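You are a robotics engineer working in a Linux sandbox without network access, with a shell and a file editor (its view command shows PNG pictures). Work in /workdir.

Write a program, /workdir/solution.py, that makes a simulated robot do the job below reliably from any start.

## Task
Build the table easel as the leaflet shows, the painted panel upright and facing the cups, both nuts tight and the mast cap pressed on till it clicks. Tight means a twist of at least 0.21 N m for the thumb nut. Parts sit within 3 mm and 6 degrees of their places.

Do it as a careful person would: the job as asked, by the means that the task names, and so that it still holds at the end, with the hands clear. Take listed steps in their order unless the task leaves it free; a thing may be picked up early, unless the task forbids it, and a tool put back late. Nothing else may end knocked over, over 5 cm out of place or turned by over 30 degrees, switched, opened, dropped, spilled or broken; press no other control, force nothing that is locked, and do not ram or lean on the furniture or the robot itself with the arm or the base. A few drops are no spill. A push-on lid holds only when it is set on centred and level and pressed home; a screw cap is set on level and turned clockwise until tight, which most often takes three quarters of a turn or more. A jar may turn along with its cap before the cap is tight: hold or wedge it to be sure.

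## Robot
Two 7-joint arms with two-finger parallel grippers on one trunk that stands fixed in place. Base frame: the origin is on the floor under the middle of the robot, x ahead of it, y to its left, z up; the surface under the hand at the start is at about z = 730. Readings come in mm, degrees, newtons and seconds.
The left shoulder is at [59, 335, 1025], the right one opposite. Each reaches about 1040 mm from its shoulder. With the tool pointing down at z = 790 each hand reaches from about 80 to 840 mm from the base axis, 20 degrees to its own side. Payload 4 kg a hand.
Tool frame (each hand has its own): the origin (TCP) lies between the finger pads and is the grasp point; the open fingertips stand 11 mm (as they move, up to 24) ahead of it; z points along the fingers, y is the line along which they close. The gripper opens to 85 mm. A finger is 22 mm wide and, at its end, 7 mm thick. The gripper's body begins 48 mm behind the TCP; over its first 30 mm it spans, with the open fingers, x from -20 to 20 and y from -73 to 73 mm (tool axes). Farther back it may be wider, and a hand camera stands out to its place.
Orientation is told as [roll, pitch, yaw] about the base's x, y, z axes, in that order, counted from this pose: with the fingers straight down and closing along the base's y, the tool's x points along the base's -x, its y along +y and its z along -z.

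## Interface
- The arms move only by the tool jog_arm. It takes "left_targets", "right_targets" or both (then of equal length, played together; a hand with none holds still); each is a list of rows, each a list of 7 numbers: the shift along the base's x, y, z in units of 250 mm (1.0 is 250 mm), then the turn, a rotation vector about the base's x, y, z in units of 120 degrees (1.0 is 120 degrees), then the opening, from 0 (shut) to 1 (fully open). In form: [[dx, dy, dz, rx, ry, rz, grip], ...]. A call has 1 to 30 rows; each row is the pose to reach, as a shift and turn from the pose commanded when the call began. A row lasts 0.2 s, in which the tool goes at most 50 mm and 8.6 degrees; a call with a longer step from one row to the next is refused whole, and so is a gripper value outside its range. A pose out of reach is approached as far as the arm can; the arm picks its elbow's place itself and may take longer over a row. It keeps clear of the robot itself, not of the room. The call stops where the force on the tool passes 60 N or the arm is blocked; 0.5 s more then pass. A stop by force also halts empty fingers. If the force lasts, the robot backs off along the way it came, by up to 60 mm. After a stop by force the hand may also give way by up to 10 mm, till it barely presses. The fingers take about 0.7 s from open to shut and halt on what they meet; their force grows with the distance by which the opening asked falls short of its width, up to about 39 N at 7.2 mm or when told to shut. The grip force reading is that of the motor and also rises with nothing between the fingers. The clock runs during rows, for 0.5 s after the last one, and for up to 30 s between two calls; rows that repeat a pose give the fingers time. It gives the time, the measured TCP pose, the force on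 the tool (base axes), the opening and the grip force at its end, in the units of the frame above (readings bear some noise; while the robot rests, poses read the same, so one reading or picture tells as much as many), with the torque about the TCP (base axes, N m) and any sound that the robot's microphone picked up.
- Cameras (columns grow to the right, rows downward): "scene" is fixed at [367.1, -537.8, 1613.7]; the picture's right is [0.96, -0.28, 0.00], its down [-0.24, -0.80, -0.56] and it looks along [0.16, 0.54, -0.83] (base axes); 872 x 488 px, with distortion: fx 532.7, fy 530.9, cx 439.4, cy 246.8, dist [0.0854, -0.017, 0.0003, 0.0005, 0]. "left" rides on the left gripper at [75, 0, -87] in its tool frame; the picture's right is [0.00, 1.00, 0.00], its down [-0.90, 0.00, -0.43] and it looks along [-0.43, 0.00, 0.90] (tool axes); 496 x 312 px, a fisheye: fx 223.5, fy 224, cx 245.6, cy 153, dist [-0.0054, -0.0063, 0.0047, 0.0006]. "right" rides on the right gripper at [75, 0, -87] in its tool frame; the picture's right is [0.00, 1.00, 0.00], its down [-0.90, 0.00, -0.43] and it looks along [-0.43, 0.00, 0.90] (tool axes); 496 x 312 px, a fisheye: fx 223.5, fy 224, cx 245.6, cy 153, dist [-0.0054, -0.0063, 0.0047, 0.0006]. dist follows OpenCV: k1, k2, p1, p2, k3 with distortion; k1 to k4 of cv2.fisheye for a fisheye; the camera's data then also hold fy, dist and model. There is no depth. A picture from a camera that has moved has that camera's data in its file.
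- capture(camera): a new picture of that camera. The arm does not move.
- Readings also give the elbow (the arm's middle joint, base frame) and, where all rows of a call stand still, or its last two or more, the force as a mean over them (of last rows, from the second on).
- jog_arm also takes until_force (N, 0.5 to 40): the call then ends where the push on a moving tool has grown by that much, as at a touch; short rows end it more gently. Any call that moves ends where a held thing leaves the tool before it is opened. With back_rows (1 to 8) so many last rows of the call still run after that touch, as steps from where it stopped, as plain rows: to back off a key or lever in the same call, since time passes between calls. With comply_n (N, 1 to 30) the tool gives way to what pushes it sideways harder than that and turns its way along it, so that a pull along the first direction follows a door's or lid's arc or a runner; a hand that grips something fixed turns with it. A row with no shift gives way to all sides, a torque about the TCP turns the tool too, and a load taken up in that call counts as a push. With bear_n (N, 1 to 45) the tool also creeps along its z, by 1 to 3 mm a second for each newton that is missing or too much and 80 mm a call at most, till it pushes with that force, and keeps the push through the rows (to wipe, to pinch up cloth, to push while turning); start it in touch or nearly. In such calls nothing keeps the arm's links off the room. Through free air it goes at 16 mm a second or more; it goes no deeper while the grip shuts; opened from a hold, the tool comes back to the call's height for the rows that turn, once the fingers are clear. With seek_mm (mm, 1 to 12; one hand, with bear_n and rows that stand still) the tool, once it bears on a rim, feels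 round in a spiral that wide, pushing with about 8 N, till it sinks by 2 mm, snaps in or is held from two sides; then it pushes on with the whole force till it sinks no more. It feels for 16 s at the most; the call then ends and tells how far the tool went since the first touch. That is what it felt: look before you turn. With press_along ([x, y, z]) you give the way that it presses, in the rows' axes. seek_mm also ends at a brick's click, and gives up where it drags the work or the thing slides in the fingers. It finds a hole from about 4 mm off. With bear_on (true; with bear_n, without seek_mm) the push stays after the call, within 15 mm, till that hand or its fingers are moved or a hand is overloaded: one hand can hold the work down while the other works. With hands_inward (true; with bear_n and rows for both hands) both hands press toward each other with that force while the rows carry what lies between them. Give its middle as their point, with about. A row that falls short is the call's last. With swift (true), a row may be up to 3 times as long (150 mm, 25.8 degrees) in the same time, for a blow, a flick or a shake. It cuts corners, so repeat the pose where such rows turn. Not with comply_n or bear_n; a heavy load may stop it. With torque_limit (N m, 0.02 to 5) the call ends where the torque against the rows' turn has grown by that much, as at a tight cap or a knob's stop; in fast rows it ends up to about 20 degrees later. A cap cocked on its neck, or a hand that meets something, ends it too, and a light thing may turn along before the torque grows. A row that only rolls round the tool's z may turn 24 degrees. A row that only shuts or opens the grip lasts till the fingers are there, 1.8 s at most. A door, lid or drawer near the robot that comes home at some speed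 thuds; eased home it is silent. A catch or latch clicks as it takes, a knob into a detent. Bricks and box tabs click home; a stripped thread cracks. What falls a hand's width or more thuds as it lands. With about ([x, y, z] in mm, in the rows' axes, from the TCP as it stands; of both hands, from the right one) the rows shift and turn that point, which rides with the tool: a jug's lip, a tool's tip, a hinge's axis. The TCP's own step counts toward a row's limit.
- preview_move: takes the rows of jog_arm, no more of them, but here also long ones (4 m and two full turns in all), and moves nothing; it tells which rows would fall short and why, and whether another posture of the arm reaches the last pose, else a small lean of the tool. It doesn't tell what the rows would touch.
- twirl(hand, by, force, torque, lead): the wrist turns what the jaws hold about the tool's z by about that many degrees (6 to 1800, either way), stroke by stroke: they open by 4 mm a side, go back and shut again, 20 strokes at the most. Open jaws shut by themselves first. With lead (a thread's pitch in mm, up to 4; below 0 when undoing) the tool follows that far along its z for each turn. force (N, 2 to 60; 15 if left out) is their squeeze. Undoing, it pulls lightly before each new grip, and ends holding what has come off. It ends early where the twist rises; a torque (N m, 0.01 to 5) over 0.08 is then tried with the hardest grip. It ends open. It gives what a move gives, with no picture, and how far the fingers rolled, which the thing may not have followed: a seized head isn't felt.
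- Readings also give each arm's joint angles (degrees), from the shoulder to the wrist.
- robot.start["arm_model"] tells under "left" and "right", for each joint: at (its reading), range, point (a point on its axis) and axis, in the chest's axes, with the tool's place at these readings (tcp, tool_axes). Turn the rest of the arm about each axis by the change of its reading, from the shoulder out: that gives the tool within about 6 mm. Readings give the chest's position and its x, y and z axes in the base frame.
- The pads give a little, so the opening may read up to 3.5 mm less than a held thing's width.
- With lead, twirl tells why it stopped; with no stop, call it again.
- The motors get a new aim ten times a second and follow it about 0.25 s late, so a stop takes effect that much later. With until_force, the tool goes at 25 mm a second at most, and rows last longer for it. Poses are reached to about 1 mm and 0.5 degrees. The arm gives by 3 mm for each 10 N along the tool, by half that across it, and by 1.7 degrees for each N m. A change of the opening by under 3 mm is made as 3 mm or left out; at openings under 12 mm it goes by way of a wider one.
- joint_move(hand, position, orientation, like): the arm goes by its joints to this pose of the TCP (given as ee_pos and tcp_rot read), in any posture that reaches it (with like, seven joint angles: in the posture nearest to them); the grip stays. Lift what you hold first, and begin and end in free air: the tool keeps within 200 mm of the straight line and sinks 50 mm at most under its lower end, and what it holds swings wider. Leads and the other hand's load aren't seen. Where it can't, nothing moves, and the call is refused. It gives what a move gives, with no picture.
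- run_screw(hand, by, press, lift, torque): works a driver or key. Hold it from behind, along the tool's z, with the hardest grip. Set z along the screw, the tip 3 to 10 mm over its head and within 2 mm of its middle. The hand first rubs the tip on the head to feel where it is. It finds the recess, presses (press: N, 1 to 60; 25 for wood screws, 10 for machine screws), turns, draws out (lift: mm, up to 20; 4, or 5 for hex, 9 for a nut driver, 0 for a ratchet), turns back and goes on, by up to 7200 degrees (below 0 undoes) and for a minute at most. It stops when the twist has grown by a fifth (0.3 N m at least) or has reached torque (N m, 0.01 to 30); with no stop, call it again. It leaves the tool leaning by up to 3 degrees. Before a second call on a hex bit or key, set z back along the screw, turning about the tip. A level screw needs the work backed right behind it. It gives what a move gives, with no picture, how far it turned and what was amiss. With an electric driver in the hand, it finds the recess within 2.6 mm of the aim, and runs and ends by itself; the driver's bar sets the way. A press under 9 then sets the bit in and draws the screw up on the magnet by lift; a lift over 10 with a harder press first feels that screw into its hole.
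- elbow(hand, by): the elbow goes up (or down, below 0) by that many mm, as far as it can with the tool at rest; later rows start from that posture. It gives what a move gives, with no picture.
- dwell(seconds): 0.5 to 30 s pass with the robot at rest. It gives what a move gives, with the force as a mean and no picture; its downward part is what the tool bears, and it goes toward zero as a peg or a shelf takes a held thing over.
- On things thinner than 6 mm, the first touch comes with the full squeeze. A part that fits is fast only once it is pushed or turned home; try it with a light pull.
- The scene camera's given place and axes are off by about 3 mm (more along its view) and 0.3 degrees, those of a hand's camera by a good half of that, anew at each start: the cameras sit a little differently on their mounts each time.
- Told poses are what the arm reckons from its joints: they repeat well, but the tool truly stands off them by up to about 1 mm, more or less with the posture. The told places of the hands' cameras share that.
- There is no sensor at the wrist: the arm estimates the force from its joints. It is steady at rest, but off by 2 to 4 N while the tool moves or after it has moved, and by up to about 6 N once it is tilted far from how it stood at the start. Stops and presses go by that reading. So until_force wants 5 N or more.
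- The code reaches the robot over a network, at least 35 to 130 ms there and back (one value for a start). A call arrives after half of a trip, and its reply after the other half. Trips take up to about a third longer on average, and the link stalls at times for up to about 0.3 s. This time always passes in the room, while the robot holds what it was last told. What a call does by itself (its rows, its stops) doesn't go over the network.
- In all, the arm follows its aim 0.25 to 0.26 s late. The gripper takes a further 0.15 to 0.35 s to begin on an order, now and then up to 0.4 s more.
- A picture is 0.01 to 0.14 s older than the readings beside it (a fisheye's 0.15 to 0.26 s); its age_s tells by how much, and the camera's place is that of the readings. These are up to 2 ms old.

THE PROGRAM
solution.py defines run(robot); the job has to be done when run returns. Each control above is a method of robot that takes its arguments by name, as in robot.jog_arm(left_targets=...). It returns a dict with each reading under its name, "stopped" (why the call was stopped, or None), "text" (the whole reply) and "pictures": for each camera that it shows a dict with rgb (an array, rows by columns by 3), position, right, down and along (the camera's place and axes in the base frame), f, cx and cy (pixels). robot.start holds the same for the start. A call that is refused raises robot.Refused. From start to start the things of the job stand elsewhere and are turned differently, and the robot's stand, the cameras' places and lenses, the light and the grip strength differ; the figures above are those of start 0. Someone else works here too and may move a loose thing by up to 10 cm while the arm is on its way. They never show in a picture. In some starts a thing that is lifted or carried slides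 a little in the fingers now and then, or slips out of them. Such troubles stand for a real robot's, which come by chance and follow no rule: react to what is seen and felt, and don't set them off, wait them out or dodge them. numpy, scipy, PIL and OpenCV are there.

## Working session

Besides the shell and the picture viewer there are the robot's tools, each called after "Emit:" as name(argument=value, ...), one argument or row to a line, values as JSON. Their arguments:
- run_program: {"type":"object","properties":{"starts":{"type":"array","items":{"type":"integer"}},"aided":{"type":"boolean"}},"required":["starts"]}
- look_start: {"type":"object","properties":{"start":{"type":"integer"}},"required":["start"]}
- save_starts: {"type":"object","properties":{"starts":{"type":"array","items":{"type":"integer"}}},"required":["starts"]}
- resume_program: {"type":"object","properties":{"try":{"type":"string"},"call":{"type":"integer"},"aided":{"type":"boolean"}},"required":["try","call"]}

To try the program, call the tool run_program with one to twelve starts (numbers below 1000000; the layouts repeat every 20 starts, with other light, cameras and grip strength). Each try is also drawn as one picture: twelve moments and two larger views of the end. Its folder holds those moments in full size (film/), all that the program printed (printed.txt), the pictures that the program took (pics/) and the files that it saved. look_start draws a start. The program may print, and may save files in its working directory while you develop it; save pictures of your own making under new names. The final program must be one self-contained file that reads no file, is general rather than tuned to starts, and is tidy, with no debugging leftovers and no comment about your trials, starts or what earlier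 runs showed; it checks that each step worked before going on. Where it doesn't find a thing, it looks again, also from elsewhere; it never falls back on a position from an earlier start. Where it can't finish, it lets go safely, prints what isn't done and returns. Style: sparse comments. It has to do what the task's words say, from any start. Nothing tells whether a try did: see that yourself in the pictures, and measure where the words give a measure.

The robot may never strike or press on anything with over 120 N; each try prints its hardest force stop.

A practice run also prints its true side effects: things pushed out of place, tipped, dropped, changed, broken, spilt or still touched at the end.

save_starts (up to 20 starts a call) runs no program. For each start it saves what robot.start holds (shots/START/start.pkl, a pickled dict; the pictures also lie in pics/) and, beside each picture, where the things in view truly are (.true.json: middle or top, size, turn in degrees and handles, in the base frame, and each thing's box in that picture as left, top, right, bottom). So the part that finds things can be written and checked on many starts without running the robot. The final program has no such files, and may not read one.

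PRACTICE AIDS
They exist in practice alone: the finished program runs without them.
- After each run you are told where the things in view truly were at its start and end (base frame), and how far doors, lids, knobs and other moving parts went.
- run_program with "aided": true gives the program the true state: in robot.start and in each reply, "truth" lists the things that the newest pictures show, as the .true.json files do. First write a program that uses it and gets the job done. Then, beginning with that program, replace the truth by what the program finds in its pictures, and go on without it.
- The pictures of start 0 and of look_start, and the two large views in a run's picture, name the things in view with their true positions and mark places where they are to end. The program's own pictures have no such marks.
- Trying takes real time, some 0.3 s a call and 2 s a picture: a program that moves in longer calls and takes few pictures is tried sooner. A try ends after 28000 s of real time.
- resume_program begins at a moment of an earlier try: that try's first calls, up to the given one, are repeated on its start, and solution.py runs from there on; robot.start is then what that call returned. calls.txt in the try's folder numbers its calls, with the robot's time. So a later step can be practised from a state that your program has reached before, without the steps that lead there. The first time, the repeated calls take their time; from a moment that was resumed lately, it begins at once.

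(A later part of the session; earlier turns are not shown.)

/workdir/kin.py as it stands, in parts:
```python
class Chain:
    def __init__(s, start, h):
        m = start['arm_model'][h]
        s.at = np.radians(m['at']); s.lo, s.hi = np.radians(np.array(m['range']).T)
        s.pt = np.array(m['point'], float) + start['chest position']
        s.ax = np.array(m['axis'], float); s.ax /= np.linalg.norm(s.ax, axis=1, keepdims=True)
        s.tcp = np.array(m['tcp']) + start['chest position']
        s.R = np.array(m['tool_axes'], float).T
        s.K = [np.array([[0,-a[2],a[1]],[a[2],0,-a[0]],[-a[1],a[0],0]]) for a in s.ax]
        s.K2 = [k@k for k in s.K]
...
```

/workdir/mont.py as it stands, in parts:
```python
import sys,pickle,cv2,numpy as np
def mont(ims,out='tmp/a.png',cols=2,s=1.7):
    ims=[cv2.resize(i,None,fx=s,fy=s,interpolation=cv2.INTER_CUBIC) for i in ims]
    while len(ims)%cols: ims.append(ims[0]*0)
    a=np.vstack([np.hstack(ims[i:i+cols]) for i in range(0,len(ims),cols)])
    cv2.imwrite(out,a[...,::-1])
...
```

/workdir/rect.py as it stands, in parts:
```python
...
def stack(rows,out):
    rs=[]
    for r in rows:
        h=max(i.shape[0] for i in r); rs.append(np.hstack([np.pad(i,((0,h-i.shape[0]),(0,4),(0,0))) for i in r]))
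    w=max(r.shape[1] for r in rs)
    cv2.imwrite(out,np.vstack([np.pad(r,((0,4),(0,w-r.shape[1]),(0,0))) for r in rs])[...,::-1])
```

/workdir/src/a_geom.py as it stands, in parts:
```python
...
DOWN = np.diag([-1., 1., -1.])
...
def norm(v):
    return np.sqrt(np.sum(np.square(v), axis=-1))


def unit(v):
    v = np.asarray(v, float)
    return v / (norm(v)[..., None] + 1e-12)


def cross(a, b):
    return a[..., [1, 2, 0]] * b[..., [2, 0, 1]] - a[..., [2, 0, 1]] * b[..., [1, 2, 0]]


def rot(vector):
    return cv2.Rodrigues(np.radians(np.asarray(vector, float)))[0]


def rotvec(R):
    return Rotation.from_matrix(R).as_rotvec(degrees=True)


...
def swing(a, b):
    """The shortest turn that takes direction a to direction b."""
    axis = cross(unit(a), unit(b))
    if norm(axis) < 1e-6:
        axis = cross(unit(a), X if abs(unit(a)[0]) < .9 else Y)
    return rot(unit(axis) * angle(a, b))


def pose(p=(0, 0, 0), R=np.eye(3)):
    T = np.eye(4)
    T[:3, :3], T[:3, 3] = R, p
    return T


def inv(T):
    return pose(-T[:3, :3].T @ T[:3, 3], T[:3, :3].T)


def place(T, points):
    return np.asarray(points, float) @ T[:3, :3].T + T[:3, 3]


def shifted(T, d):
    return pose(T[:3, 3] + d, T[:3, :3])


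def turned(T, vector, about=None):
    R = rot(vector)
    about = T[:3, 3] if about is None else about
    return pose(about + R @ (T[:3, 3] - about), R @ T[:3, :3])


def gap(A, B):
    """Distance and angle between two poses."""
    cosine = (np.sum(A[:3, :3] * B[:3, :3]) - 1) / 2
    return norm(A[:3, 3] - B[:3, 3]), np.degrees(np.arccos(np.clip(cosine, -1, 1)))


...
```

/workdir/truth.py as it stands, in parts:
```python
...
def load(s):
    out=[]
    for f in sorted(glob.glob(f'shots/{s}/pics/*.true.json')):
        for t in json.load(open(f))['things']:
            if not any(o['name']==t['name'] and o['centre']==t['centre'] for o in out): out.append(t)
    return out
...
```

```bash
cd /workdir && cat > src/b_shape.py <<'E'


# ---------------------------------------------------------------- solids and shapes

def box(x, y, z, T=np.eye(4)):
    """A block from three ranges; a single number stands for plus and minus it."""
    lo, hi = np.array([(-a, a) if np.isscalar(a) else a for a in (x, y, z)], float).T
    return T @ pose((lo + hi) / 2), (hi - lo) / 2, False


def rod(radius, start, end, at=(0, 0, 0), axis=Z):
    middle = np.array(at, float) + axis * (start + end) / 2
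    return pose(middle, swing(Z, axis)), np.array([radius, radius, (end - start) / 2]), True


class Solids:
    """Blocks and rods, for distances and lines of sight."""

    def __init__(self, T, half, is_round):
        self.T = np.reshape(T, (-1, 4, 4))
        self.half = np.reshape(half, (-1, 3))
        self.round = np.array(is_round, bool)

    @staticmethod
    def of(items):
        return Solids(*[[item[k] for item in items] for k in range(3)])

    @staticmethod
    def join(groups):
        groups = [Solids.of([])] + list(groups)
        return Solids(*[np.concatenate([getattr(g, k) for g in groups]) for k in ('T', 'half', 'round')])

    def __len__(self):
        return len(self.round)

    def __getitem__(self, chosen):
        return Solids(self.T[chosen], self.half[chosen], self.round[chosen])

    def moved(self, T):
        return Solids(T @ self.T, self.half, self.round)

    def local(self, points):
        R, t = self.T[:, :3, :3], self.T[:, :3, 3]
        flat = points @ R.transpose(1, 2, 0).reshape(3, -1) - np.einsum('mi,mij->jm', t, R).ravel()
        return flat.reshape(len(points), 3, len(self)).transpose(1, 0, 2)

    def distance(self, points):
        """Signed distance of each point (rows) from each solid (columns)."""
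        x, y, z = np.abs(self.local(points))
        a = np.where(self.round, np.sqrt(x * x + y * y), x) - self.half[:, 0]
        b = np.where(self.round, -1e3, y - self.half[:, 1])
        c = z - self.half[:, 2]
        outside = np.sqrt(np.maximum(a, 0) ** 2 + np.maximum(b, 0) ** 2 + np.maximum(c, 0) ** 2)
        return outside + np.minimum(np.maximum(np.maximum(a, b), c), 0)

    def spans(self, eye, points):
        """Where the lines from the eye (0) to the points (1) enter and leave each solid."""
        o = self.local(eye[None])
        d = self.local(points) - o + 1e-9
        h = self.half.T[:, None]
        a, b = (-h - o) / d, (h - o) / d
        enter, leave = np.minimum(a, b).max(0), np.maximum(a, b).min(0)
        k = self.round
        if k.any():
            (ox, oy), (dx, dy) = o[:2, :, k], d[:2, :, k]
            square = dx * dx + dy * dy
            middle = -(ox * dx + oy * dy) / square
            width = np.sqrt(np.maximum(middle ** 2 - (ox * ox + oy * oy - self.half[k, 0] ** 2) / square, 0))
            enter[:, k], leave[:, k] = np.maximum(enter[:, k], middle - width), np.minimum(leave[:, k], middle + width)
        return np.maximum(enter, 0), np.minimum(leave, 1)


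def ticks(half, step):
    n = max(1, int(round(2 * half / step)))
    return ((np.arange(n) + .5) / n * 2 - 1) * half


def circle(n):
    a = (np.arange(n) + .5) * 2 * np.pi / n
    return np.stack([np.cos(a), np.sin(a), 0 * a], 1)


def edges_of(item, step):
    """Rows of a point and the normals of the two faces that meet there."""
    T, h, is_round = item
    rows = []
    if is_round:
        for side, r in itertools.product((-1, 1), circle(max(10, int(6.3 * h[0] / step)))):
            rows.append((r * h[0] + Z * side * h[2], r, Z * side))
    else:
        for (a, b, c), i, j in itertools.product(((X, Y, Z), (Y, Z, X), (Z, X, Y)), (-1, 1), (-1, 1)):
            along = ticks(h @ c, min(step * max(1, h @ c / 50), h @ c * .7))
            rows += [((a * i + b * j) * h + c * t, a * i, b * j) for t in along]
    rows = np.array(rows) @ T[:3, :3].T
    rows[:, 0] += T[:3, 3]
    return rows


def faces_of(item, step):
    """Rows of a point on the surface and its normal."""
    T, h, is_round = item
    rows = []
    if is_round:
        rows += [(r * h[0] + Z * t, r) for r in circle(max(6, int(6.3 * h[0] / step))) for t in ticks(h[2], step)]
        for radius in ticks(h[0] / 2, step * .7) + h[0] / 2:
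            rows += [(r * radius + Z * h[2] * s, Z * s) for r in circle(max(3, int(6.3 * radius / step))) for s in (-1, 1)]
    else:
        for (a, b, c), s in itertools.product(((X, Y, Z), (Y, Z, X), (Z, X, Y)), (-1, 1)):
            rows += [(a * u + b * v + c * h * s, c * s) for u in ticks(h @ a, step) for v in ticks(h @ b, step)]
    rows = np.array(rows) @ T[:3, :3].T
    rows[:, 0] += T[:3, 3]
    return rows


class Shape:
    """A rigid part: solids less cuts, perhaps with a dome (height of its centre, radius)."""

    def __init__(self, colour, solids, cuts=(), dome=None, step=3.):
        self.colour, self.dome, self.step = colour, dome, step
        self.solids, self.cuts = Solids.of(solids), Solids.of(cuts)
        edges = np.concatenate([edges_of(item, step) for item in [*solids, *cuts]])
        p, a, b = edges.transpose(1, 0, 2)
        signs = np.array([(-1, -1), (-1, 1), (1, -1), (1, 1)])
        filled = np.stack([self.holds(p + .1 * (i * a + j * b)) for i, j in signs], 1)
        corner = signs[filled.argmax(1)]
        edges[:, 1:] *= -corner[..., None]
        keep = filled.sum(1) == 1
        if dome:
            keep &= p[:, 2] < dome[0] - 1
        self.edges = edges[keep]
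        area = np.sum(self.solids.half * np.roll(self.solids.half, 1, 1)) * 8
        faces = np.concatenate([faces_of(item, max(3., np.sqrt(area / 250))) for item in solids])
        self.faces = faces[self.holds(faces[:, 0] - .1 * faces[:, 1]) & ~self.holds(faces[:, 0] + .1 * faces[:, 1])]
        self.hull = np.concatenate([edges_of(item, 3.)[:, 0] for item in solids])
        if dome:
            self.hull = np.vstack([self.hull, (circle(12) + Z) * dome[1] * .707 + Z * dome[0], Z * sum(dome)])
        self.middle = (self.hull.min(0) + self.hull.max(0)) / 2
        self.radius = norm(self.hull - self.middle).max()

    def holds(self, points):
        return (self.solids.distance(points) < 0).any(1) & ~(self.cuts.distance(points) < 0).any(1)

    def hides(self, eye, points):
        enter, leave = self.solids.spans(eye, points)
        length = np.maximum(leave - enter, 0)
        if len(self.cuts):
            a, b = self.cuts.spans(eye, points)
            length -= np.maximum(np.minimum(leave[..., None], b[:, None]) - np.maximum(enter[..., None], a[:, None]), 0).sum(2)
        return length.max(1) * norm(points - eye) > .6

    def outline(self, eye):
        """Visible edge points, with the unit vectors across the edges as the eye sees them."""
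        p, a, b = self.edges.transpose(1, 0, 2)
        sight = unit(eye - p)
        fa, fb = np.sum(a * sight, 1), np.sum(b * sight, 1)
        keep = (np.maximum(fa, fb) > .15) & (fa * fa + fb * fb > .1)
        points, across = [p[keep]], [unit(a * fb[:, None] - b * fa[:, None])[keep] * np.sign(fb - fa)[keep, None]]
        rims = [np.minimum(fa, fb)[keep] < 0]
        rods = self.solids[self.solids.round]
        for T, h in zip(rods.T, rods.half):
            e = place(inv(T), eye)
            if np.hypot(*e[:2]) > max(1.5 * h[0], .3 * abs(e[2])):
                for s in (-1, 1):
                    phi = np.arctan2(e[1], e[0]) + s * np.arccos(h[0] / np.hypot(*e[:2]))
                    n, t = np.array([np.cos(phi), np.sin(phi), 0]), ticks(h[2], self.step)
                    points.append(place(T, n * h[0] + np.outer(t, Z)))
                    across.append(np.tile(T[:3, :3] @ n, (len(t), 1)))
        if self.dome:
            n = circle(24) @ swing(Z, eye - Z * self.dome[0]).T
            points.append(n[n[:, 2] > 0] * self.dome[1] + Z * self.dome[0])
            across.append(n[n[:, 2] > 0])
        points, across = np.concatenate(points), np.concatenate(across)
        rims = np.r_[rims[0], np.ones(len(points) - len(rims[0]), bool)]
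        seen = ~self.hides(eye, points + across * .3 * rims[:, None])
        return points[seen], across[seen], rims[seen]
E
cat > src/c_parts.py <<'E'


# ---------------------------------------------------------------- the kit

POST = 90.
SIDES = (-1, 1)

SHAPES = {
    'base': Shape('wood', [box((-110, 40), 120, (-26, 0))],
                  [box(7.3, (s * POST - 7.3, s * POST + 7.3), (-21, 0)) for s in SIDES]
                  + [rod(20, -5, 0, (-80, s * 36, 0)) for s in SIDES]),
    'upright': Shape('wood', [box(7, 7, (-20, 0)), box(10, 10, (0, 146)), rod(3, 146, 184)],
                     [rod(4.3, -10, 10, (0, 0, 32), X)]),
    'peg': Shape('brown', [rod(8, -14, 0), rod(4, 0, 30)], step=2.),
    'ledge': Shape('wood', [box((-32, 18), 114, (0, 20)), box((-32, -24), 64, (20, 30))],
                   [box((-24, -19), 64, (10, 20))]
                   + [box(10.5, (s * POST - 10.5, s * POST + 10.5), (0, 20)) for s in SIDES]
                   + [box((-32, -10.5), (s * POST - 10.5, s * POST + 10.5), (0, 5)) for s in SIDES]),
    'rail': Shape('wood', [box(13, 110, (0, 22))],
                  [box(4.5, 8, (0, 22)), rod(4.3, -13, -4.5, (0, 0, 11), X), rod(4.3, 4.5, 13, (0, 0, 11), X)]
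                  + [rod(4.5, 0, 22, (0, s * POST, 0)) for s in SIDES]),
    'washer': Shape('slate', [rod(11, 0, 4)], [rod(4.5, 0, 4)], step=2.),
    'nut': Shape('brass', [rod(8, 0, 4), rod(14, 4, 14)], [rod(3.2, 0, 14)], step=2.),
    'mast': Shape('wood', [box(4.2, 7.7, (-21, 0)), box(7, 11, (0, 56)), rod(4, 56, 65)],
                  [rod(4.3, -4.2, 4.2, (0, 0, -11), X)], step=2.),
    'panel': Shape('white', [box(2, 60, (0, 150))]),
    'clamp': Shape('wood', [box((-37, 15), 20, (0, 12)), box((-37, -29), 20, (-11, 0))], [box(7.5, 11.5, (0, 12))], step=2.),
    'cap': Shape('brown', [rod(11, 0, 12)], [rod(4.2, 0, 10)], dome=(12, 11), step=2.),
    'cup': Shape('white', [rod(19, 0, 34)], [rod(16, 3, 34)]),
    'block': Shape('wood', [box(13, 13, (0, 10))], step=2.),
    'mat': Shape('grey', [box(162, 425, (-12, 0))], step=2.),
}
E
cat > src/d_view.py <<'E'


# ---------------------------------------------------------------- the gripper

EYE = np.array([75., 0, -87])


def tip(width):
    """How far the fingertips stand ahead of the tool's origin."""
    return 24.5 - 57 * (1 - np.sqrt(1 - ((width / 2 - 5) / 57) ** 2))


def fingers(width):
    w, t = width / 2, tip(width)
    items = [box(20, 42, (-100, -48))]
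    for s in SIDES:
        mirror = pose(R=rot(Z * (90 - 90 * s)))
        items += [box(11, (w, w + 7), (t - 37.5, t), mirror), box(7, (w + 7, w + 13), (t - 45, t - 7), mirror),
                  box(14, (w + 5, w + 31), (t - 62, t - 38), mirror), box(20, (10, w + 12), (-80, t - 42), mirror),
                  box(14, (w + 10, max(66, w + 33)), (-90, t - 50), mirror)]
    return Solids.of(items)


# ---------------------------------------------------------------- pictures

class View:
    """A hand camera's picture. The mount is its correction, which all its pictures share."""

    def __init__(self, picture, tool, width, mount):
        self.rgb = np.ascontiguousarray(picture['rgb'])
        self.focal = np.array([picture['f'], picture['fy']])
        self.centre = np.array([picture['cx'], picture['cy']])
        self.bend = picture['dist']
        u, _, vt = np.linalg.svd(np.array([picture[k] for k in ('right', 'down', 'along')], float).T)
        self.told = pose(picture['position'], u @ vt)
        self.tool, self.width, self.mount = tool, width, mount
        self.fingers = fingers(width).moved(tool)
        mix = np.array([[.33, .8, .6], [.33, 0, -1.2], [.33, -.8, .6]], np.float32)
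        self.image = self.rgb.astype(np.float32) @ mix

    @property
    def T(self):
        return self.told @ self.mount.error

    def project(self, points):
        T = self.T
        p = (points - T[:3, 3]) @ T[:3, :3]
        r = np.sqrt(p[..., 0] ** 2 + p[..., 1] ** 2) + 1e-9
        t = np.arctan2(r, p[..., 2])
        s, k = np.minimum(t * t, 2.), self.bend
        scale = t * (1 + s * (k[0] + s * (k[1] + s * (k[2] + s * k[3])))) / r
        return p[..., :2] * scale[..., None] * self.focal + self.centre

    def shows(self, uv, margin=4):
        h, w = self.rgb.shape[:2]
        return ((norm(uv - self.centre) < w / 2 - 14 - margin) & (uv[..., 1] > margin) & (uv[..., 1] < h - 1 - margin))

    def sample(self, image, uv):
        uv = uv.astype(np.float32)
        return cv2.remap(image, uv if uv.ndim == 3 else uv[None], None, cv2.INTER_LINEAR, borderMode=cv2.BORDER_REPLICATE)

    def clear(self, points, others):
        """Which points neither the fingers nor other things hide."""
        eye = self.T[:3, 3]
        enter, leave = self.fingers.spans(eye, points)
        free = (leave - enter).max(1, initial=0) < .004
        if len(points):
            sight = unit(points - eye)
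            for thing in others:
                to = thing.middle - eye
                near = (norm(cross(sight, to)) < thing.shape.radius) & free
                if near.any():
                    back = inv(thing.T)
                    free[near] = ~thing.shape.hides(place(back, eye), place(back, points[near] - sight[near] * 1.5))
        return free

    def edges(self, points, across, reach):
        """Offsets (px) along `across` to the nearest strong edges, their strengths, and px per mm."""
        uv = self.project(points)
        step = (self.project(points + across * .25) - uv) * 4
        scale = norm(step)
        n = step / scale[:, None]
        offsets = np.arange(-reach - 1.5, reach + 1.6, .5)
        line = uv[:, None] + n[:, None] * offsets[:, None]
        beside = (n[:, ::-1] * [1, -1])[:, None]
        profile = sum(self.sample(self.image, line + beside * k) for k in (-1, 0, 1)) / 3
        slope = norm(profile[:, 4:] - profile[:, :-4]) / 2
        a, b, c = slope[:, :-2], slope[:, 1:-1], slope[:, 2:]
        at = offsets[3:-3]
        worth = np.where((b >= a) & (b > c), np.minimum(b, 10 + b * .3) * np.exp(-.7 * (at / reach) ** 2), 0)
        k, rows = worth.argmax(1), np.arange(len(uv))
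        a, b, c = a[rows, k], b[rows, k], c[rows, k]
        found = at[k] + np.clip(.25 * (a - c) / np.minimum(a - 2 * b + c, -1e-6), -.25, .25)
        return found, np.where(worth[rows, k] > 0, b, 0), scale


class Mount:
    def __init__(self):
        self.error = np.eye(4)


class Thing:
    def __init__(self, kind, T):
        self.kind, self.shape, self.T = kind, SHAPES[kind], T

    @property
    def middle(self):
        return place(self.T, self.shape.middle)

    def outline(self, view, others=()):
        """Edge points that the view should show, and the directions across them, in the thing's axes."""
        points, across, rims = self.shape.outline(place(inv(self.T), view.T[:3, 3]))
        world = place(self.T, points)
        keep = view.shows(view.project(world))
        keep[keep] = view.clear(world[keep], [t for t in others if t is not self])
        return points[keep], across[keep], rims[keep]


def nudged(T, delta, about):
    return shifted(turned(T, delta[3:], about), delta[:3])


def offset(T, prior, about):
    """The shift of a point (in the thing's axes) and the turn that lead from the prior to T."""
    return np.r_[place(T, about) - place(prior, about), rotvec(T[:3, :3] @ prior[:3, :3].T)]


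def doubt(shift, turn, R=np.eye(3)):
    """Information matrix from standard deviations along and about the axes R."""
    out = np.zeros((6, 6))
    out[:3, :3] = R @ np.diag(np.broadcast_to(shift, 3) ** -2.) @ R.T
    out[3:, 3:] = R @ np.diag(np.broadcast_to(turn, 3) ** -2.) @ R.T
    return out


def measure(thing, view, outline, reach):
    """Weighted rows of the least-squares problem that moves a thing's outline onto the picture's edges."""
    points, across = place(thing.T, outline[0]), outline[1] @ thing.T[:3, :3].T
    found, strength, scale = view.edges(points, across, reach)
    weight = np.clip((strength - 2.5) / 8, 0, 1) / (1 + (found / (.3 * reach)) ** 2)
    weight = np.sqrt(weight * np.minimum(1, scale * thing.shape.step / 4)) / .5
    rows = np.hstack([across, np.radians(cross(points - thing.middle, across))]) * (scale * weight)[:, None]
    return rows, found * weight


def refine(thing, views, others=(), reaches=(6, 4, 3, 2, 1.5), trust=None, prior=None):
    """Fits a thing's pose to the pictures. Returns the information that they gave."""
    trust = doubt(10., 15.) if trust is None else trust
    prior = thing.T if prior is None else prior
    drawn = None
    for reach in reaches:
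        if drawn is None or np.hypot(*gap(drawn, thing.T)) > 4:
            drawn, outlines = thing.T, [(v, thing.outline(v, others)) for v in views]
        H, g = np.zeros((6, 6)), -trust @ offset(thing.T, prior, thing.shape.middle)
        for view, outline in outlines:
            if len(outline[0]):
                rows, misses = measure(thing, view, outline, reach)
                H += rows.T @ rows
                g += rows.T @ misses
        thing.T = nudged(thing.T, np.linalg.solve(H + trust, g), thing.middle)
    return H


def calibrate(things, views, trusts, reaches=(4, 3, 2, 1.5)):
    """Fits the things' poses and the cameras' mounts together."""
    mounts = list({id(v.mount): v.mount for v in views}.values())
    priors = [t.T for t in things]
    outlines = [(i, v, t.outline(v, things)) for i, t in enumerate(things) for v in views]
    n = 6 * (len(things) + len(mounts))
    for reach in reaches:
        H, g = np.zeros((n, n)), np.zeros(n)
        known = [(t.T, p, t.shape.middle, k) for t, p, k in zip(things, priors, trusts)]
        known += [(m.error, np.eye(4), np.zeros(3), doubt(1.5, .2)) for m in mounts]
        for i, (T, prior, about, trust) in enumerate(known):
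            H[6 * i:6 * i + 6, 6 * i:6 * i + 6] = trust
            g[6 * i:6 * i + 6] = -trust @ offset(T, prior, about)
        for i, view, outline in outlines:
            if len(outline[0]):
                rows, misses = measure(things[i], view, outline, reach)
                R, arm = view.told[:3, :3], things[i].middle - view.T[:3, 3]
                rows = np.hstack([rows, -rows[:, :3] @ R, -(rows[:, 3:] + np.radians(cross(arm, rows[:, :3]))) @ R])
                k = np.r_[6 * i + np.arange(6), 6 * (len(things) + mounts.index(view.mount)) + np.arange(6)]
                H[np.ix_(k, k)] += rows.T @ rows
                g[k] += rows.T @ misses
        delta = np.linalg.solve(H, g).reshape(-1, 6)
        for thing, d in zip(things, delta):
            thing.T = nudged(thing.T, d, thing.middle)
        for mount, d in zip(mounts, delta[len(things):]):
            mount.error = nudged(mount.error, d, mount.error[:3, 3])
E
cat > dev.py <<'E'
import glob,pickle,sys,time,os
os.environ.setdefault('OPENBLAS_NUM_THREADS','1')
exec(''.join(open(f).read() for f in sorted(glob.glob('/workdir/src/*.py'))))
np.set_printoptions(precision=2,suppress=True,linewidth=190)
CAM=pose(EYE,np.array([[0,1,0],[-.9037,0,-.4281],[-.4281,0,.9037]]).T)
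def views_of(path):
    P=pickle.load(open(path,'rb')); M={'left':Mount(),'right':Mount()}; out=[]; fs={}
    for c in P:
        if c['model']!='fisheye': out.append(None); continue
        if 'hands' in c: h=c['cam']; p,R,w=c['hands'][h]; tool=pose(p,R)
        else:
            h=fs.setdefault(c['f'],'left' if not fs else 'right'); w=85
            tool=pose(c['position'],np.array([c[k] for k in ('right','down','along')]).T)@inv(CAM)
        v=View(c,tool,w,M[h]); v.truth=c.get('truth'); v.hand=h; v.hands=c.get('hands'); out.append(v)
    return out
def survey(n): return views_of(glob.glob(f'/workdir/runs/01[23]_start{n}/pics.pkl')[0])
def draw(view,things,s=4,crop=None,others=None,pad=15,size=None):
    uv=np.concatenate([view.project(place(t.T,t.shape.hull)) for t in (crop or things)])
    x0,y0=np.maximum(uv.min(0)-pad,0).astype(int); x1,y1=np.minimum(uv.max(0)+pad,[496,312]).astype(int)
    if x1<=x0+3 or y1<=y0+3: return np.zeros((8,8,3),np.uint8)
    if size: s=size/max(x1-x0,y1-y0)
    im=cv2.resize(view.rgb[y0:y1,x0:x1],None,fx=s,fy=s,interpolation=cv2.INTER_CUBIC)
    for t in things:
        p,a,r=t.outline(view,things if others is None else others)
        for q,k in zip(view.project(place(t.T,p)),r):
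            u,v=((q-[x0,y0]+.5)*s-.5).round().astype(int); im[max(v,0):max(v+2,0),max(u,0):max(u+2,0)]=(0,0,255) if k else (0,160,0)
    return im
def sheet(ims,out='tmp/a.png',width=1700):
    rows=[[]]
    for i in ims:
        if sum(j.shape[1]+4 for j in rows[-1])+i.shape[1]>width and rows[-1]: rows.append([])
        rows[-1].append(i)
    rs=[]
    for r in rows:
        h=max(i.shape[0] for i in r); rs.append(np.hstack([np.pad(i,((0,h-i.shape[0]),(0,4),(0,0))) for i in r]))
    w=max(r.shape[1] for r in rs)
    cv2.imwrite('/workdir/'+out,np.vstack([np.pad(r,((0,4),(0,w-r.shape[1]),(0,0))) for r in rs])[...,::-1])
def at(kind,c,R=np.eye(3)): return Thing(kind,pose(np.array(c,float)-R@SHAPES[kind].middle,R))
def kit(O):
    O=np.array(O,float); L=rot(Y*90)
    return [Thing('base',pose(O+[610,55,768])),at('upright',O+[552,240,752],L),at('upright',O+[552,296,752],L),at('mast',O+[462,427,749],L),
      at('peg',O+[503,-125,750],L),at('peg',O+[503,-177,750],L),at('peg',O+[487,-229,750],L.T),at('washer',O+[415,-135,752]),at('washer',O+[415,-185,752])]
def origin(v): return np.array(min([t for t in v.truth if 'upright' in t['name']],key=lambda t:t['centre'][1])['centre'])-[552,240,752]
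def table(thing,views,others,least=6):
    """mean residual (mm) per straight edge or circle"""
    acc={}
    for v in views:
        p,a,r=thing.outline(v,others)
        if not len(p): continue
        f,s,k=v.edges(place(thing.T,p),a@thing.T[:3,:3].T,2.5)
        E=thing.shape.edges
        for q,n,ff,ss,kk in zip(p,a,f,s,k):
            if ss<6 or kk<1.0: continue
            d=norm(E[:,0]-q); i=d.argmin()
            if d[i]>1e-6: key='sil z%d'%(round(q[2]/12)*12); acc.setdefault(key,[]).append(ff/kk); continue
            e=E[i]; m=e[1] if abs(e[1]@n)>abs(e[2]@n) else e[2]; o=e[2] if m is e[1] else e[1]
            if abs(m@n)<.85: continue
            if np.abs(m).max()>.9999: j=np.abs(m).argmax(); key='%s=%g(%s)'%('xyz'[j],round(q[j],1),'+' if m[j]>0 else '-'); acc.setdefault(key,[]).append(ff/kk/n[j])
            else: key='round %s'%np.round(q@np.abs(e[2]),1)+('o' if not thing.shape.cuts.__len__() or np.abs(thing.shape.cuts.distance(q[None])).min()>.01 else 'i'); acc.setdefault(key,[]).append(ff/kk/(m@n))
    print(thing.kind,'  '.join('%s:%+.2f/%d'%(k,np.median(x),len(x)) for k,x in sorted(acc.items()) if len(x)>=least))
E
cat > t1.py <<'E'
from dev import *
V=[v for v in views_of('runs/004_start1/pics.pkl') if v]
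T=kit([0,0,0])+[at('ledge',[425,55,757]),at('rail',[540,360,753],rot(Z*90)),at('nut',[505,-270,749]),at('cup',[559,-340,759]),at('cup',[651,-141,759]),at('block',[561,427,747]),at('panel',[648,-245,817],rot(-Y*3))]
t0=time.time()
calibrate(T,V,[doubt(.2,.1) if t.kind=='base' else doubt([3,3,.3],[1,1,3]) if t.kind!='panel' else doubt(2,3) for t in T],(6,4,3,2,1.5,1.5))
print(time.time()-t0)
for m in {id(v.mount):v.mount for v in V}.values(): print(offset(m.error,np.eye(4),np.zeros(3)))
for t in T: print(t.kind,t.middle,rotvec(t.T[:3,:3]))
for t in T: table(t,V,T)
sheet([draw(V[i],T,2.6,pad=500)[:620] for i in (0,10,14)],width=1400)
E
python t1.py
```

```text
0.7333400249481201
[ 1.53 -1.34  1.75 -0.15  0.16 -0.02]
base [575.11  55.17 754.58] [-0.01 -0.   -0.08]
upright [552.07 240.13 752.08] [-0.23 90.07 -0.1 ]
upright [551.97 296.14 752.09] [-0.2  90.04 -0.01]
mast [461.9  426.96 749.17] [ 0.49 90.17  0.58]
peg [ 502.63 -123.    749.02] [-0.08 89.73  0.09]
peg [ 502.9  -174.76  748.99] [-0.18 89.35  0.18]
peg [ 486.71 -226.64  748.77] [ -0.02 -89.36  -0.02]
washer [ 415.13 -133.71  751.88] [-1.57  0.09 -0.04]
washer [ 415.33 -183.1   751.24] [0.35 0.24 0.02]
ledge [424.96  55.15 756.86] [-0.1   0.53 -0.03]
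rail [539.78 360.14 753.13] [ 0.38 -0.38 90.03]
nut [ 505.2  -267.8   747.74] [0.41 0.78 0.02]
cup [ 559.22 -337.16  757.88] [ 3.07  0.4  -0.03]
cup [ 651.29 -138.29  758.59] [-0.52  0.27  0.01]
block [562.75 427.52 746.27] [ 2.   -0.28 -1.91]
panel [ 649.32 -242.84  815.23] [ 0.28 -2.93  2.05]
base round -0.0i:+0.10/264  x=-110(-):+0.03/206  x=-7.3(+):-0.40/25  x=40(+):-0.59/71  x=7.3(-):-0.27/25  y=-120(-):+1.83/26  y=120(+):-0.25/95  y=82.7(+):+0.03/10  y=97.3(-):+0.26/10  z=0(+):-0.44/10
upright round -10.0i:+0.23/28  sil z156:+0.60/16  sil z168:+0.49/22  sil z180:+0.45/11  y=-10(-):+0.04/109  y=-7(-):+0.03/34  y=10(+):-0.02/152  y=7(+):+0.29/26  z=-20(-):+0.15/44  z=0(-):+0.26/50  z=146(+):-0.09/21
upright round -10.0i:+0.18/49  sil z156:+0.37/8  sil z168:+0.66/20  sil z180:+0.54/12  x=-10(-):+0.07/12  y=-10(-):-0.06/141  y=-4.3(+):-0.07/6  y=-7(-):+0.03/26  y=10(+):-0.08/203  y=7(+):-0.03/40  z=-20(-):+0.17/48  z=0(-):+0.12/53  z=146(+):+0.02/35  z=184(+):+0.19/7
mast round -4.2i:+0.34/56  round 4.2i:-0.69/13  sil z60:-0.17/49  y=-11(-):-0.25/156  y=-7.7(-):-0.42/65  y=11(+):-0.38/180  y=7.7(+):+0.07/49  z=-21(-):+0.34/68  z=-6.7(-):+1.88/6  z=0(-):-0.08/71  z=56(+):+0.03/129  z=65(+):+0.00/42
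peg round -14.0o:-1.51/14  round 0.0o:+0.00/8  sil z-12:-0.39/32  sil z0:-0.18/38  sil z12:+0.08/44  sil z24:-0.21/48  z=-14(-):+0.24/28  z=0(+):-0.06/26  z=30(+):-1.01/16
peg round -14.0o:-1.21/21  sil z-12:-0.50/32  sil z0:-0.17/46  sil z12:-0.05/44  sil z24:-0.28/43  z=-14(-):+0.18/41  z=0(+):-0.19/29  z=30(+):-0.50/14
peg round 0.0o:-0.62/10  round 30.0o:-1.87/6  sil z-12:-0.44/32  sil z0:-0.07/40  sil z12:+0.07/38  sil z24:-0.10/36  z=-0(+):+0.04/32  z=-14(-):+0.37/36  z=30(+):-0.73/18
washer round -0.0i:+0.01/21  round -0.0o:-0.39/42  round 4.0i:+0.48/57  round 4.0o:+0.11/153  sil z0:-0.24/20  y=-11(-):+0.12/6  y=-4.5(+):+0.26/6  y=11(+):-0.03/6  y=4.5(-):-0.49/8
washer round -0.0i:+0.09/19  round -0.0o:-0.32/41  round 4.0i:+0.24/58  round 4.0o:-0.17/151  sil z0:+0.10/23  y=-11(-):+0.08/6  y=-4.5(+):+0.43/7  y=4.5(-):-0.36/6
ledge x=-10.5(+):-0.14/107  x=-19(-):+0.52/199  x=-24(+):+0.01/188  x=-32(-):+0.34/314  x=10.5(-):+0.17/114  x=18(+):-0.18/273  y=-100.5(+):-0.38/23  y=-114(-):+0.81/34  y=-64(+):-0.27/9  y=-64(-):+0.23/7  y=-79.5(-):+0.07/21  y=100.5(-):+0.32/38  y=114(+):-0.34/39  y=64(+):-0.22/12  y=64(-):+0.25/12  y=79.5(+):-0.12/34
rail round 22.0i:+0.06/71  x=-13(-):+0.09/260  x=-4.5(+):-0.25/28  x=13(+):-0.03/163  x=4.5(-):-0.53/17  y=-110(-):-0.85/16  y=-8(+):-0.43/15  y=110(+):-0.10/68  y=8(-):-0.10/19  z=22(+):+0.11/45
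nut round 14.0i:-0.76/33  round 14.0o:-0.47/170  round 4.0o:-0.13/36  sil z0:-1.48/7  sil z12:-0.75/28
cup round 34.0i:+0.38/46  round 34.0o:-0.07/54  sil z12:-0.11/6  sil z24:-0.69/7
cup round 34.0i:+0.29/8  round 34.0o:+0.22/10
block x=-13(-):+1.54/15  y=-13(-):-1.03/70  y=13(+):-0.00/73
panel x=-2(-):+2.08/17  x=2(+):-1.81/20  y=60(+):+2.73/6  z=150(+):+0.04/66
```

View /workdir/tmp/a.png

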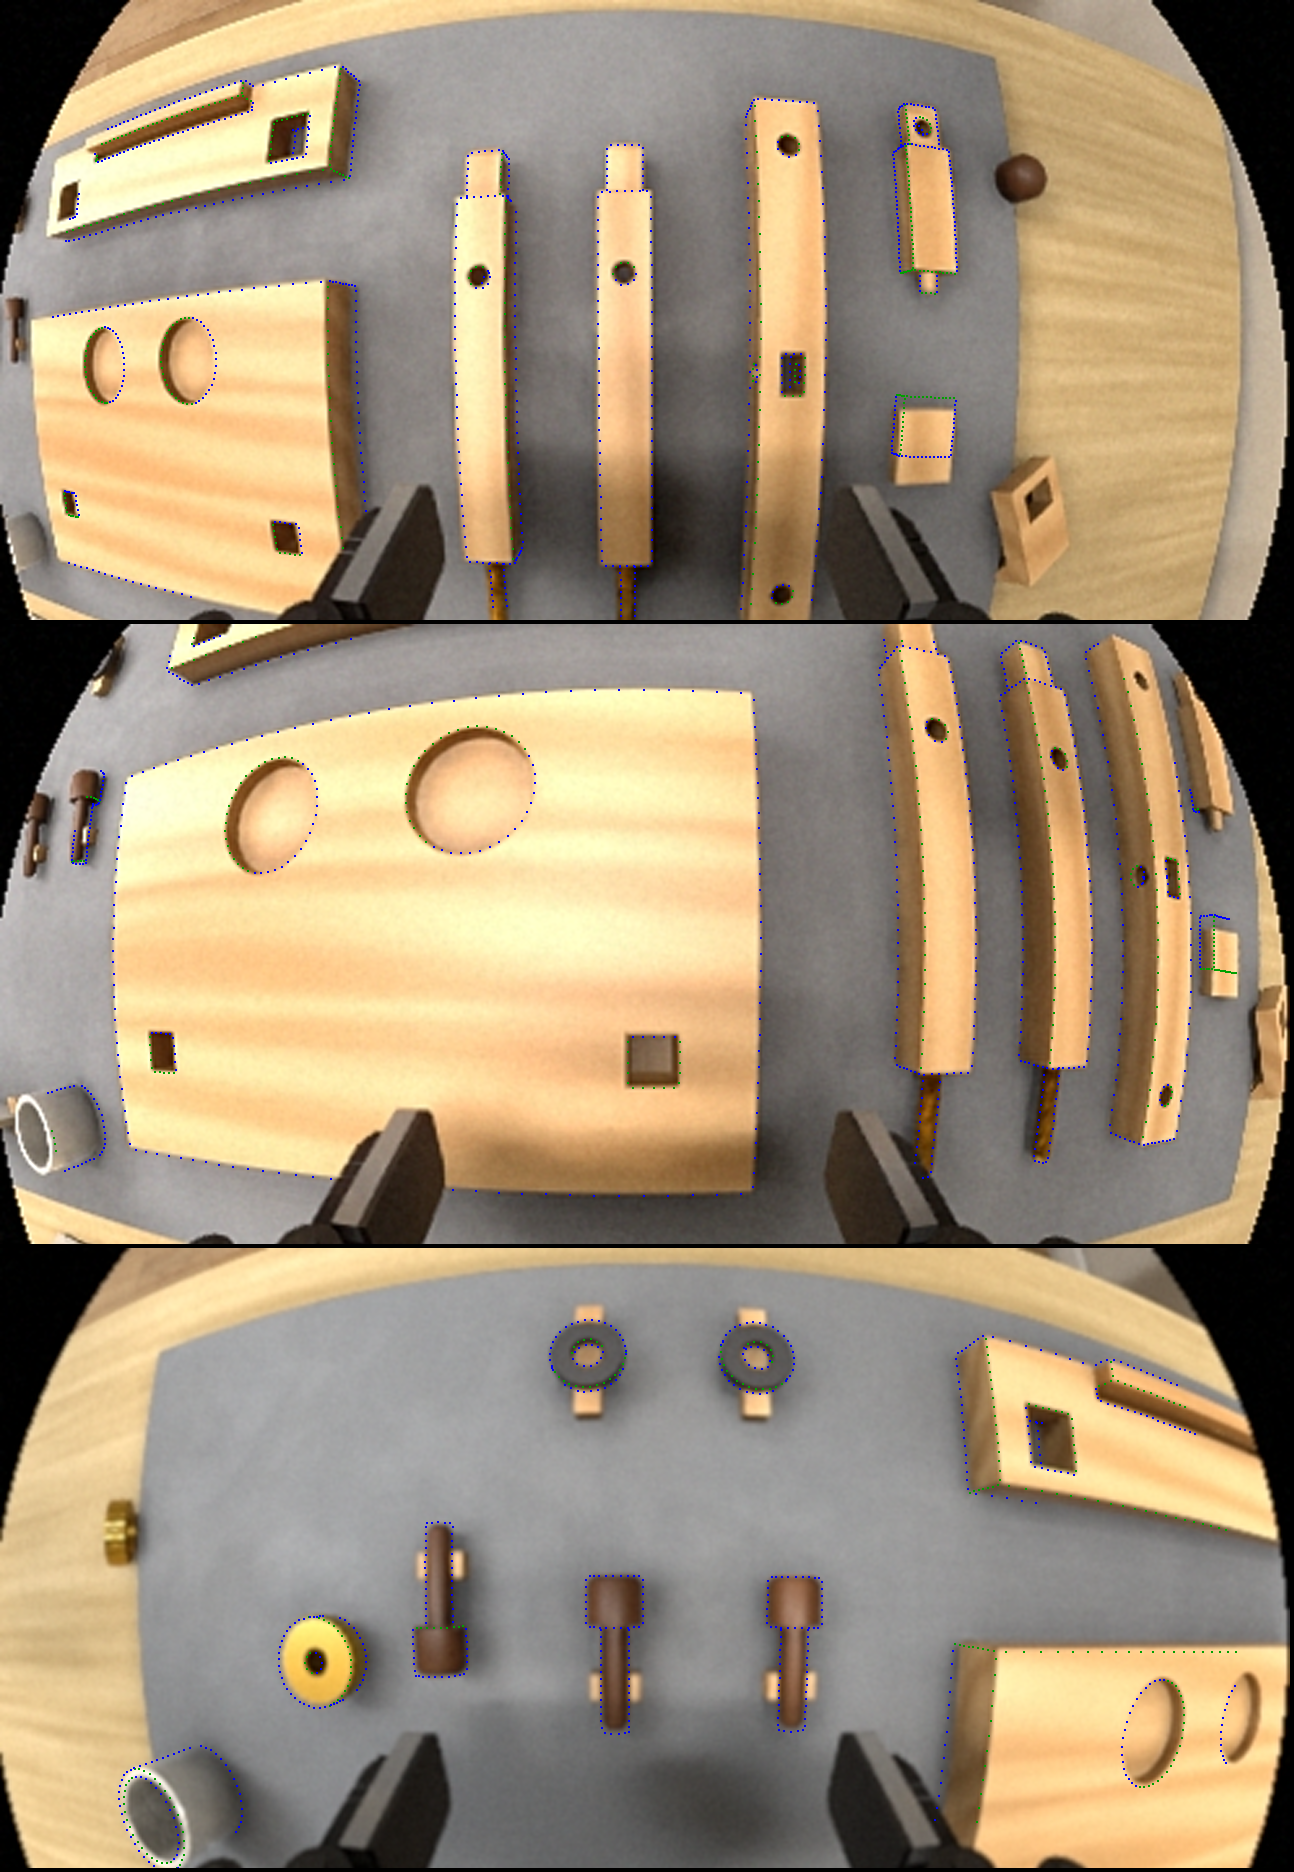

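```bash
cd /workdir && ls runs/004_start1/pics | grep png | tr '\n' ' ' | cut -c1-600; python - <<'E'
s=open('dev.py').read()
s=s.replace("""    for c in P:
""","""    names=sorted(glob.glob(os.path.dirname(path)+'/pics/*.png'))[-len(P):]
    for c,name in zip(P,names+[None]*99):
""").replace("h=fs.setdefault(c['f'],'left' if not fs else 'right'); w=85","h='left' if 'left' in name else 'right'; w=85")
open('dev.py','w').write(s)
E
cat > t2.py <<'E'
from dev import *
V=[v for v in views_of('runs/004_start1/pics.pkl') if v]
T=kit([0,0,0])+[at('ledge',[425,55,757]),at('rail',[540,360,753],rot(Z*90)),at('nut',[505,-270,749]),at('cup',[559,-340,759]),at('cup',[651,-141,759]),at('block',[571,427,747]),at('panel',[648,-245,817],rot(-Y*3))]
calibrate(T,V,[doubt(.2,.1) if t.kind=='base' else doubt([3,3,.3],[1,1,3]) if t.kind!='panel' else doubt(2,3) for t in T],(6,4,3,2,1.5,1.5))
for m in {id(v.mount):v.mount for v in V}.values(): print(offset(m.error,np.eye(4),np.zeros(3)))
print([(t.kind,t.middle) for t in T])
for t in T[4:5]+T[-5:]: table(t,V,T)
ims=[]
cap=at('cap',[478,487,750]); 
for t in (T[-2],T[-1],T[4]):
    vs=sorted(V,key=lambda v:norm(v.T[:3,3]-t.middle)+1e3*(not v.shows(v.project(t.middle),25) or not v.clear(t.middle[None],[])[0]))[:3]
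    ims+=[draw(v,[t],size=330,pad=10) for v in vs]
W=views_of('runs/011_start12/pics.pkl'); O=np.array([-50,0,0])
K=kit(O)[:4]+[at('rail',[490,360,753],rot(Z*90))]
calibrate(K,W[:4]+W[9:],[doubt(.3,.2)]*5); calibrate(K,[W[i] for i in(4,6,7,8)],[doubt(.1,.1)]*5)
c=at('clamp',[518,427,753.5]); refine(c,W[:4],K,trust=doubt(1,2)); print('clamp',c.middle,rotvec(c.T[:3,:3])); table(c,W[:4],K)
ims+=[draw(v,[c],size=330,pad=10) for v in W[:4]]
G=inv(pose([518,427,775],DOWN))@c.T
for i in (4,6,7,8):
    p,R,w=W[i].hands['left']; h=Thing('clamp',pose(p,R)@G); refine(h,[W[i]],trust=doubt(2,1)); ims.append(draw(W[i],[h],size=330,pad=10))
W=views_of('runs/011_start6/pics.pkl')
for i in (5,7,9):
    p,R,w=W[i].hands['right']; h=Thing('nut',pose(p,R)@pose([0,0,25],DOWN)); refine(h,[W[i]],trust=doubt(2,2)); ims.append(draw(W[i],[h],size=330,pad=10))
for i in (3,4):
    p,R,w=W[i].hands['left']; h=Thing('ledge',pose(p,R)@inv(pose([375,55,765],rot(Z*90)@DOWN))@at('ledge',[375,55,757]).T); refine(h,[W[i]],trust=doubt(2,2)); ims.append(draw(W[i],[h],size=330,pad=10,crop=[Thing('cup',h.T@pose([-5,90,-12]))]))
def crop(v,u,w,r=22): return cv2.resize(v.rgb[w-r:w+r,u-r:u+r],(240,240),interpolation=cv2.INTER_CUBIC)
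ims+=[crop(views_of('runs/010_start5/pics.pkl')[3],135,74),crop(views_of('runs/011_start12/pics.pkl')[1],318,208),crop(V[4],349,123)]
ims+=[cv2.resize(views_of('runs/010_start5/pics.pkl')[i].rgb[100:240,170:320],None,fx=2,fy=2) for i in (9,10,14-1)]
sheet(ims)
E
python t2.py
```

```text
000_left.png 000_right.png 000_scene.png 003_left.png 005_left.png 008_left.png 010_left.png 012_left.png 015_left.png 017_left.png 019_left.png 022_left.png 024_left.png 026_left.png 029_left.png 031_left.png 035_right.png 037_right.png 039_right.png 042_right.png 044_right.png 046_right.png 050_right.png 053_right.png 057_right.png 061_left.png 063_left.png 066_left.png 068_left.png 070_left.png 073_left.png 075_left.png 
[ 1.62 -1.72  1.88 -0.23  0.15 -0.08]
[ 0.1  -1.3   0.02 -0.12 -0.09  0.15]
[('base', array([575.25,  55.05, 754.46])), ('upright', array([551.96, 240.15, 751.96])), ('upright', array([551.82, 296.17, 751.99])), ('mast', array([461.8 , 426.97, 748.93])), ('peg', array([ 502.74, -125.06,  749.81])), ('peg', array([ 502.87, -176.92,  749.93])), ('peg', array([ 486.62, -228.91,  749.7 ])), ('washer', array([ 414.86, -135.  ,  751.76])), ('washer', array([ 414.81, -184.92,  751.74])), ('ledge', array([424.96,  55.08, 756.71])), ('rail', array([539.65, 360.17, 752.97])), ('nut', array([ 504.81, -270.07,  748.48])), ('cup', array([ 558.97, -339.86,  758.44])), ('cup', array([ 651.06, -141.11,  759.06])), ('block', array([569.19, 427.56, 746.5 ])), ('panel', array([ 649.35, -245.25,  815.78]))]
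peg round -14.0o:-1.47/13  round 0.0o:-0.44/8  sil z-12:-0.30/32  sil z0:-0.10/40  sil z12:+0.06/46  sil z24:-0.17/48  z=-14(-):+0.35/29  z=0(+):-0.02/24  z=30(+):-0.86/18
nut round 14.0i:-0.77/33  round 14.0o:-0.49/171  round 4.0o:-0.48/41  sil z0:-0.66/8  sil z12:-0.55/34
cup round 34.0i:+0.39/46  round 34.0o:+0.10/57  sil z12:-0.07/6  sil z24:-0.47/8
cup round 34.0i:+0.21/8  round 34.0o:+0.35/10
block x=-13(-):+0.13/125  y=-13(-):-1.17/89  y=13(+):+0.35/79
panel x=-2(-):+0.19/19  x=2(+):+0.02/18  z=150(+):+0.10/66
clamp [517.32 427.42 753.  ] [-0.09 -0.12  0.08]
clamp x=-37(-):-0.18/119  x=-7.5(+):+0.90/12  x=15(+):+0.19/20  x=7.5(-):+1.31/24  y=-11.5(+):-0.05/24  y=-20(-):-0.05/102  y=11.5(-):-0.40/22  y=20(+):+0.18/102  z=12(+):-0.11/64
```

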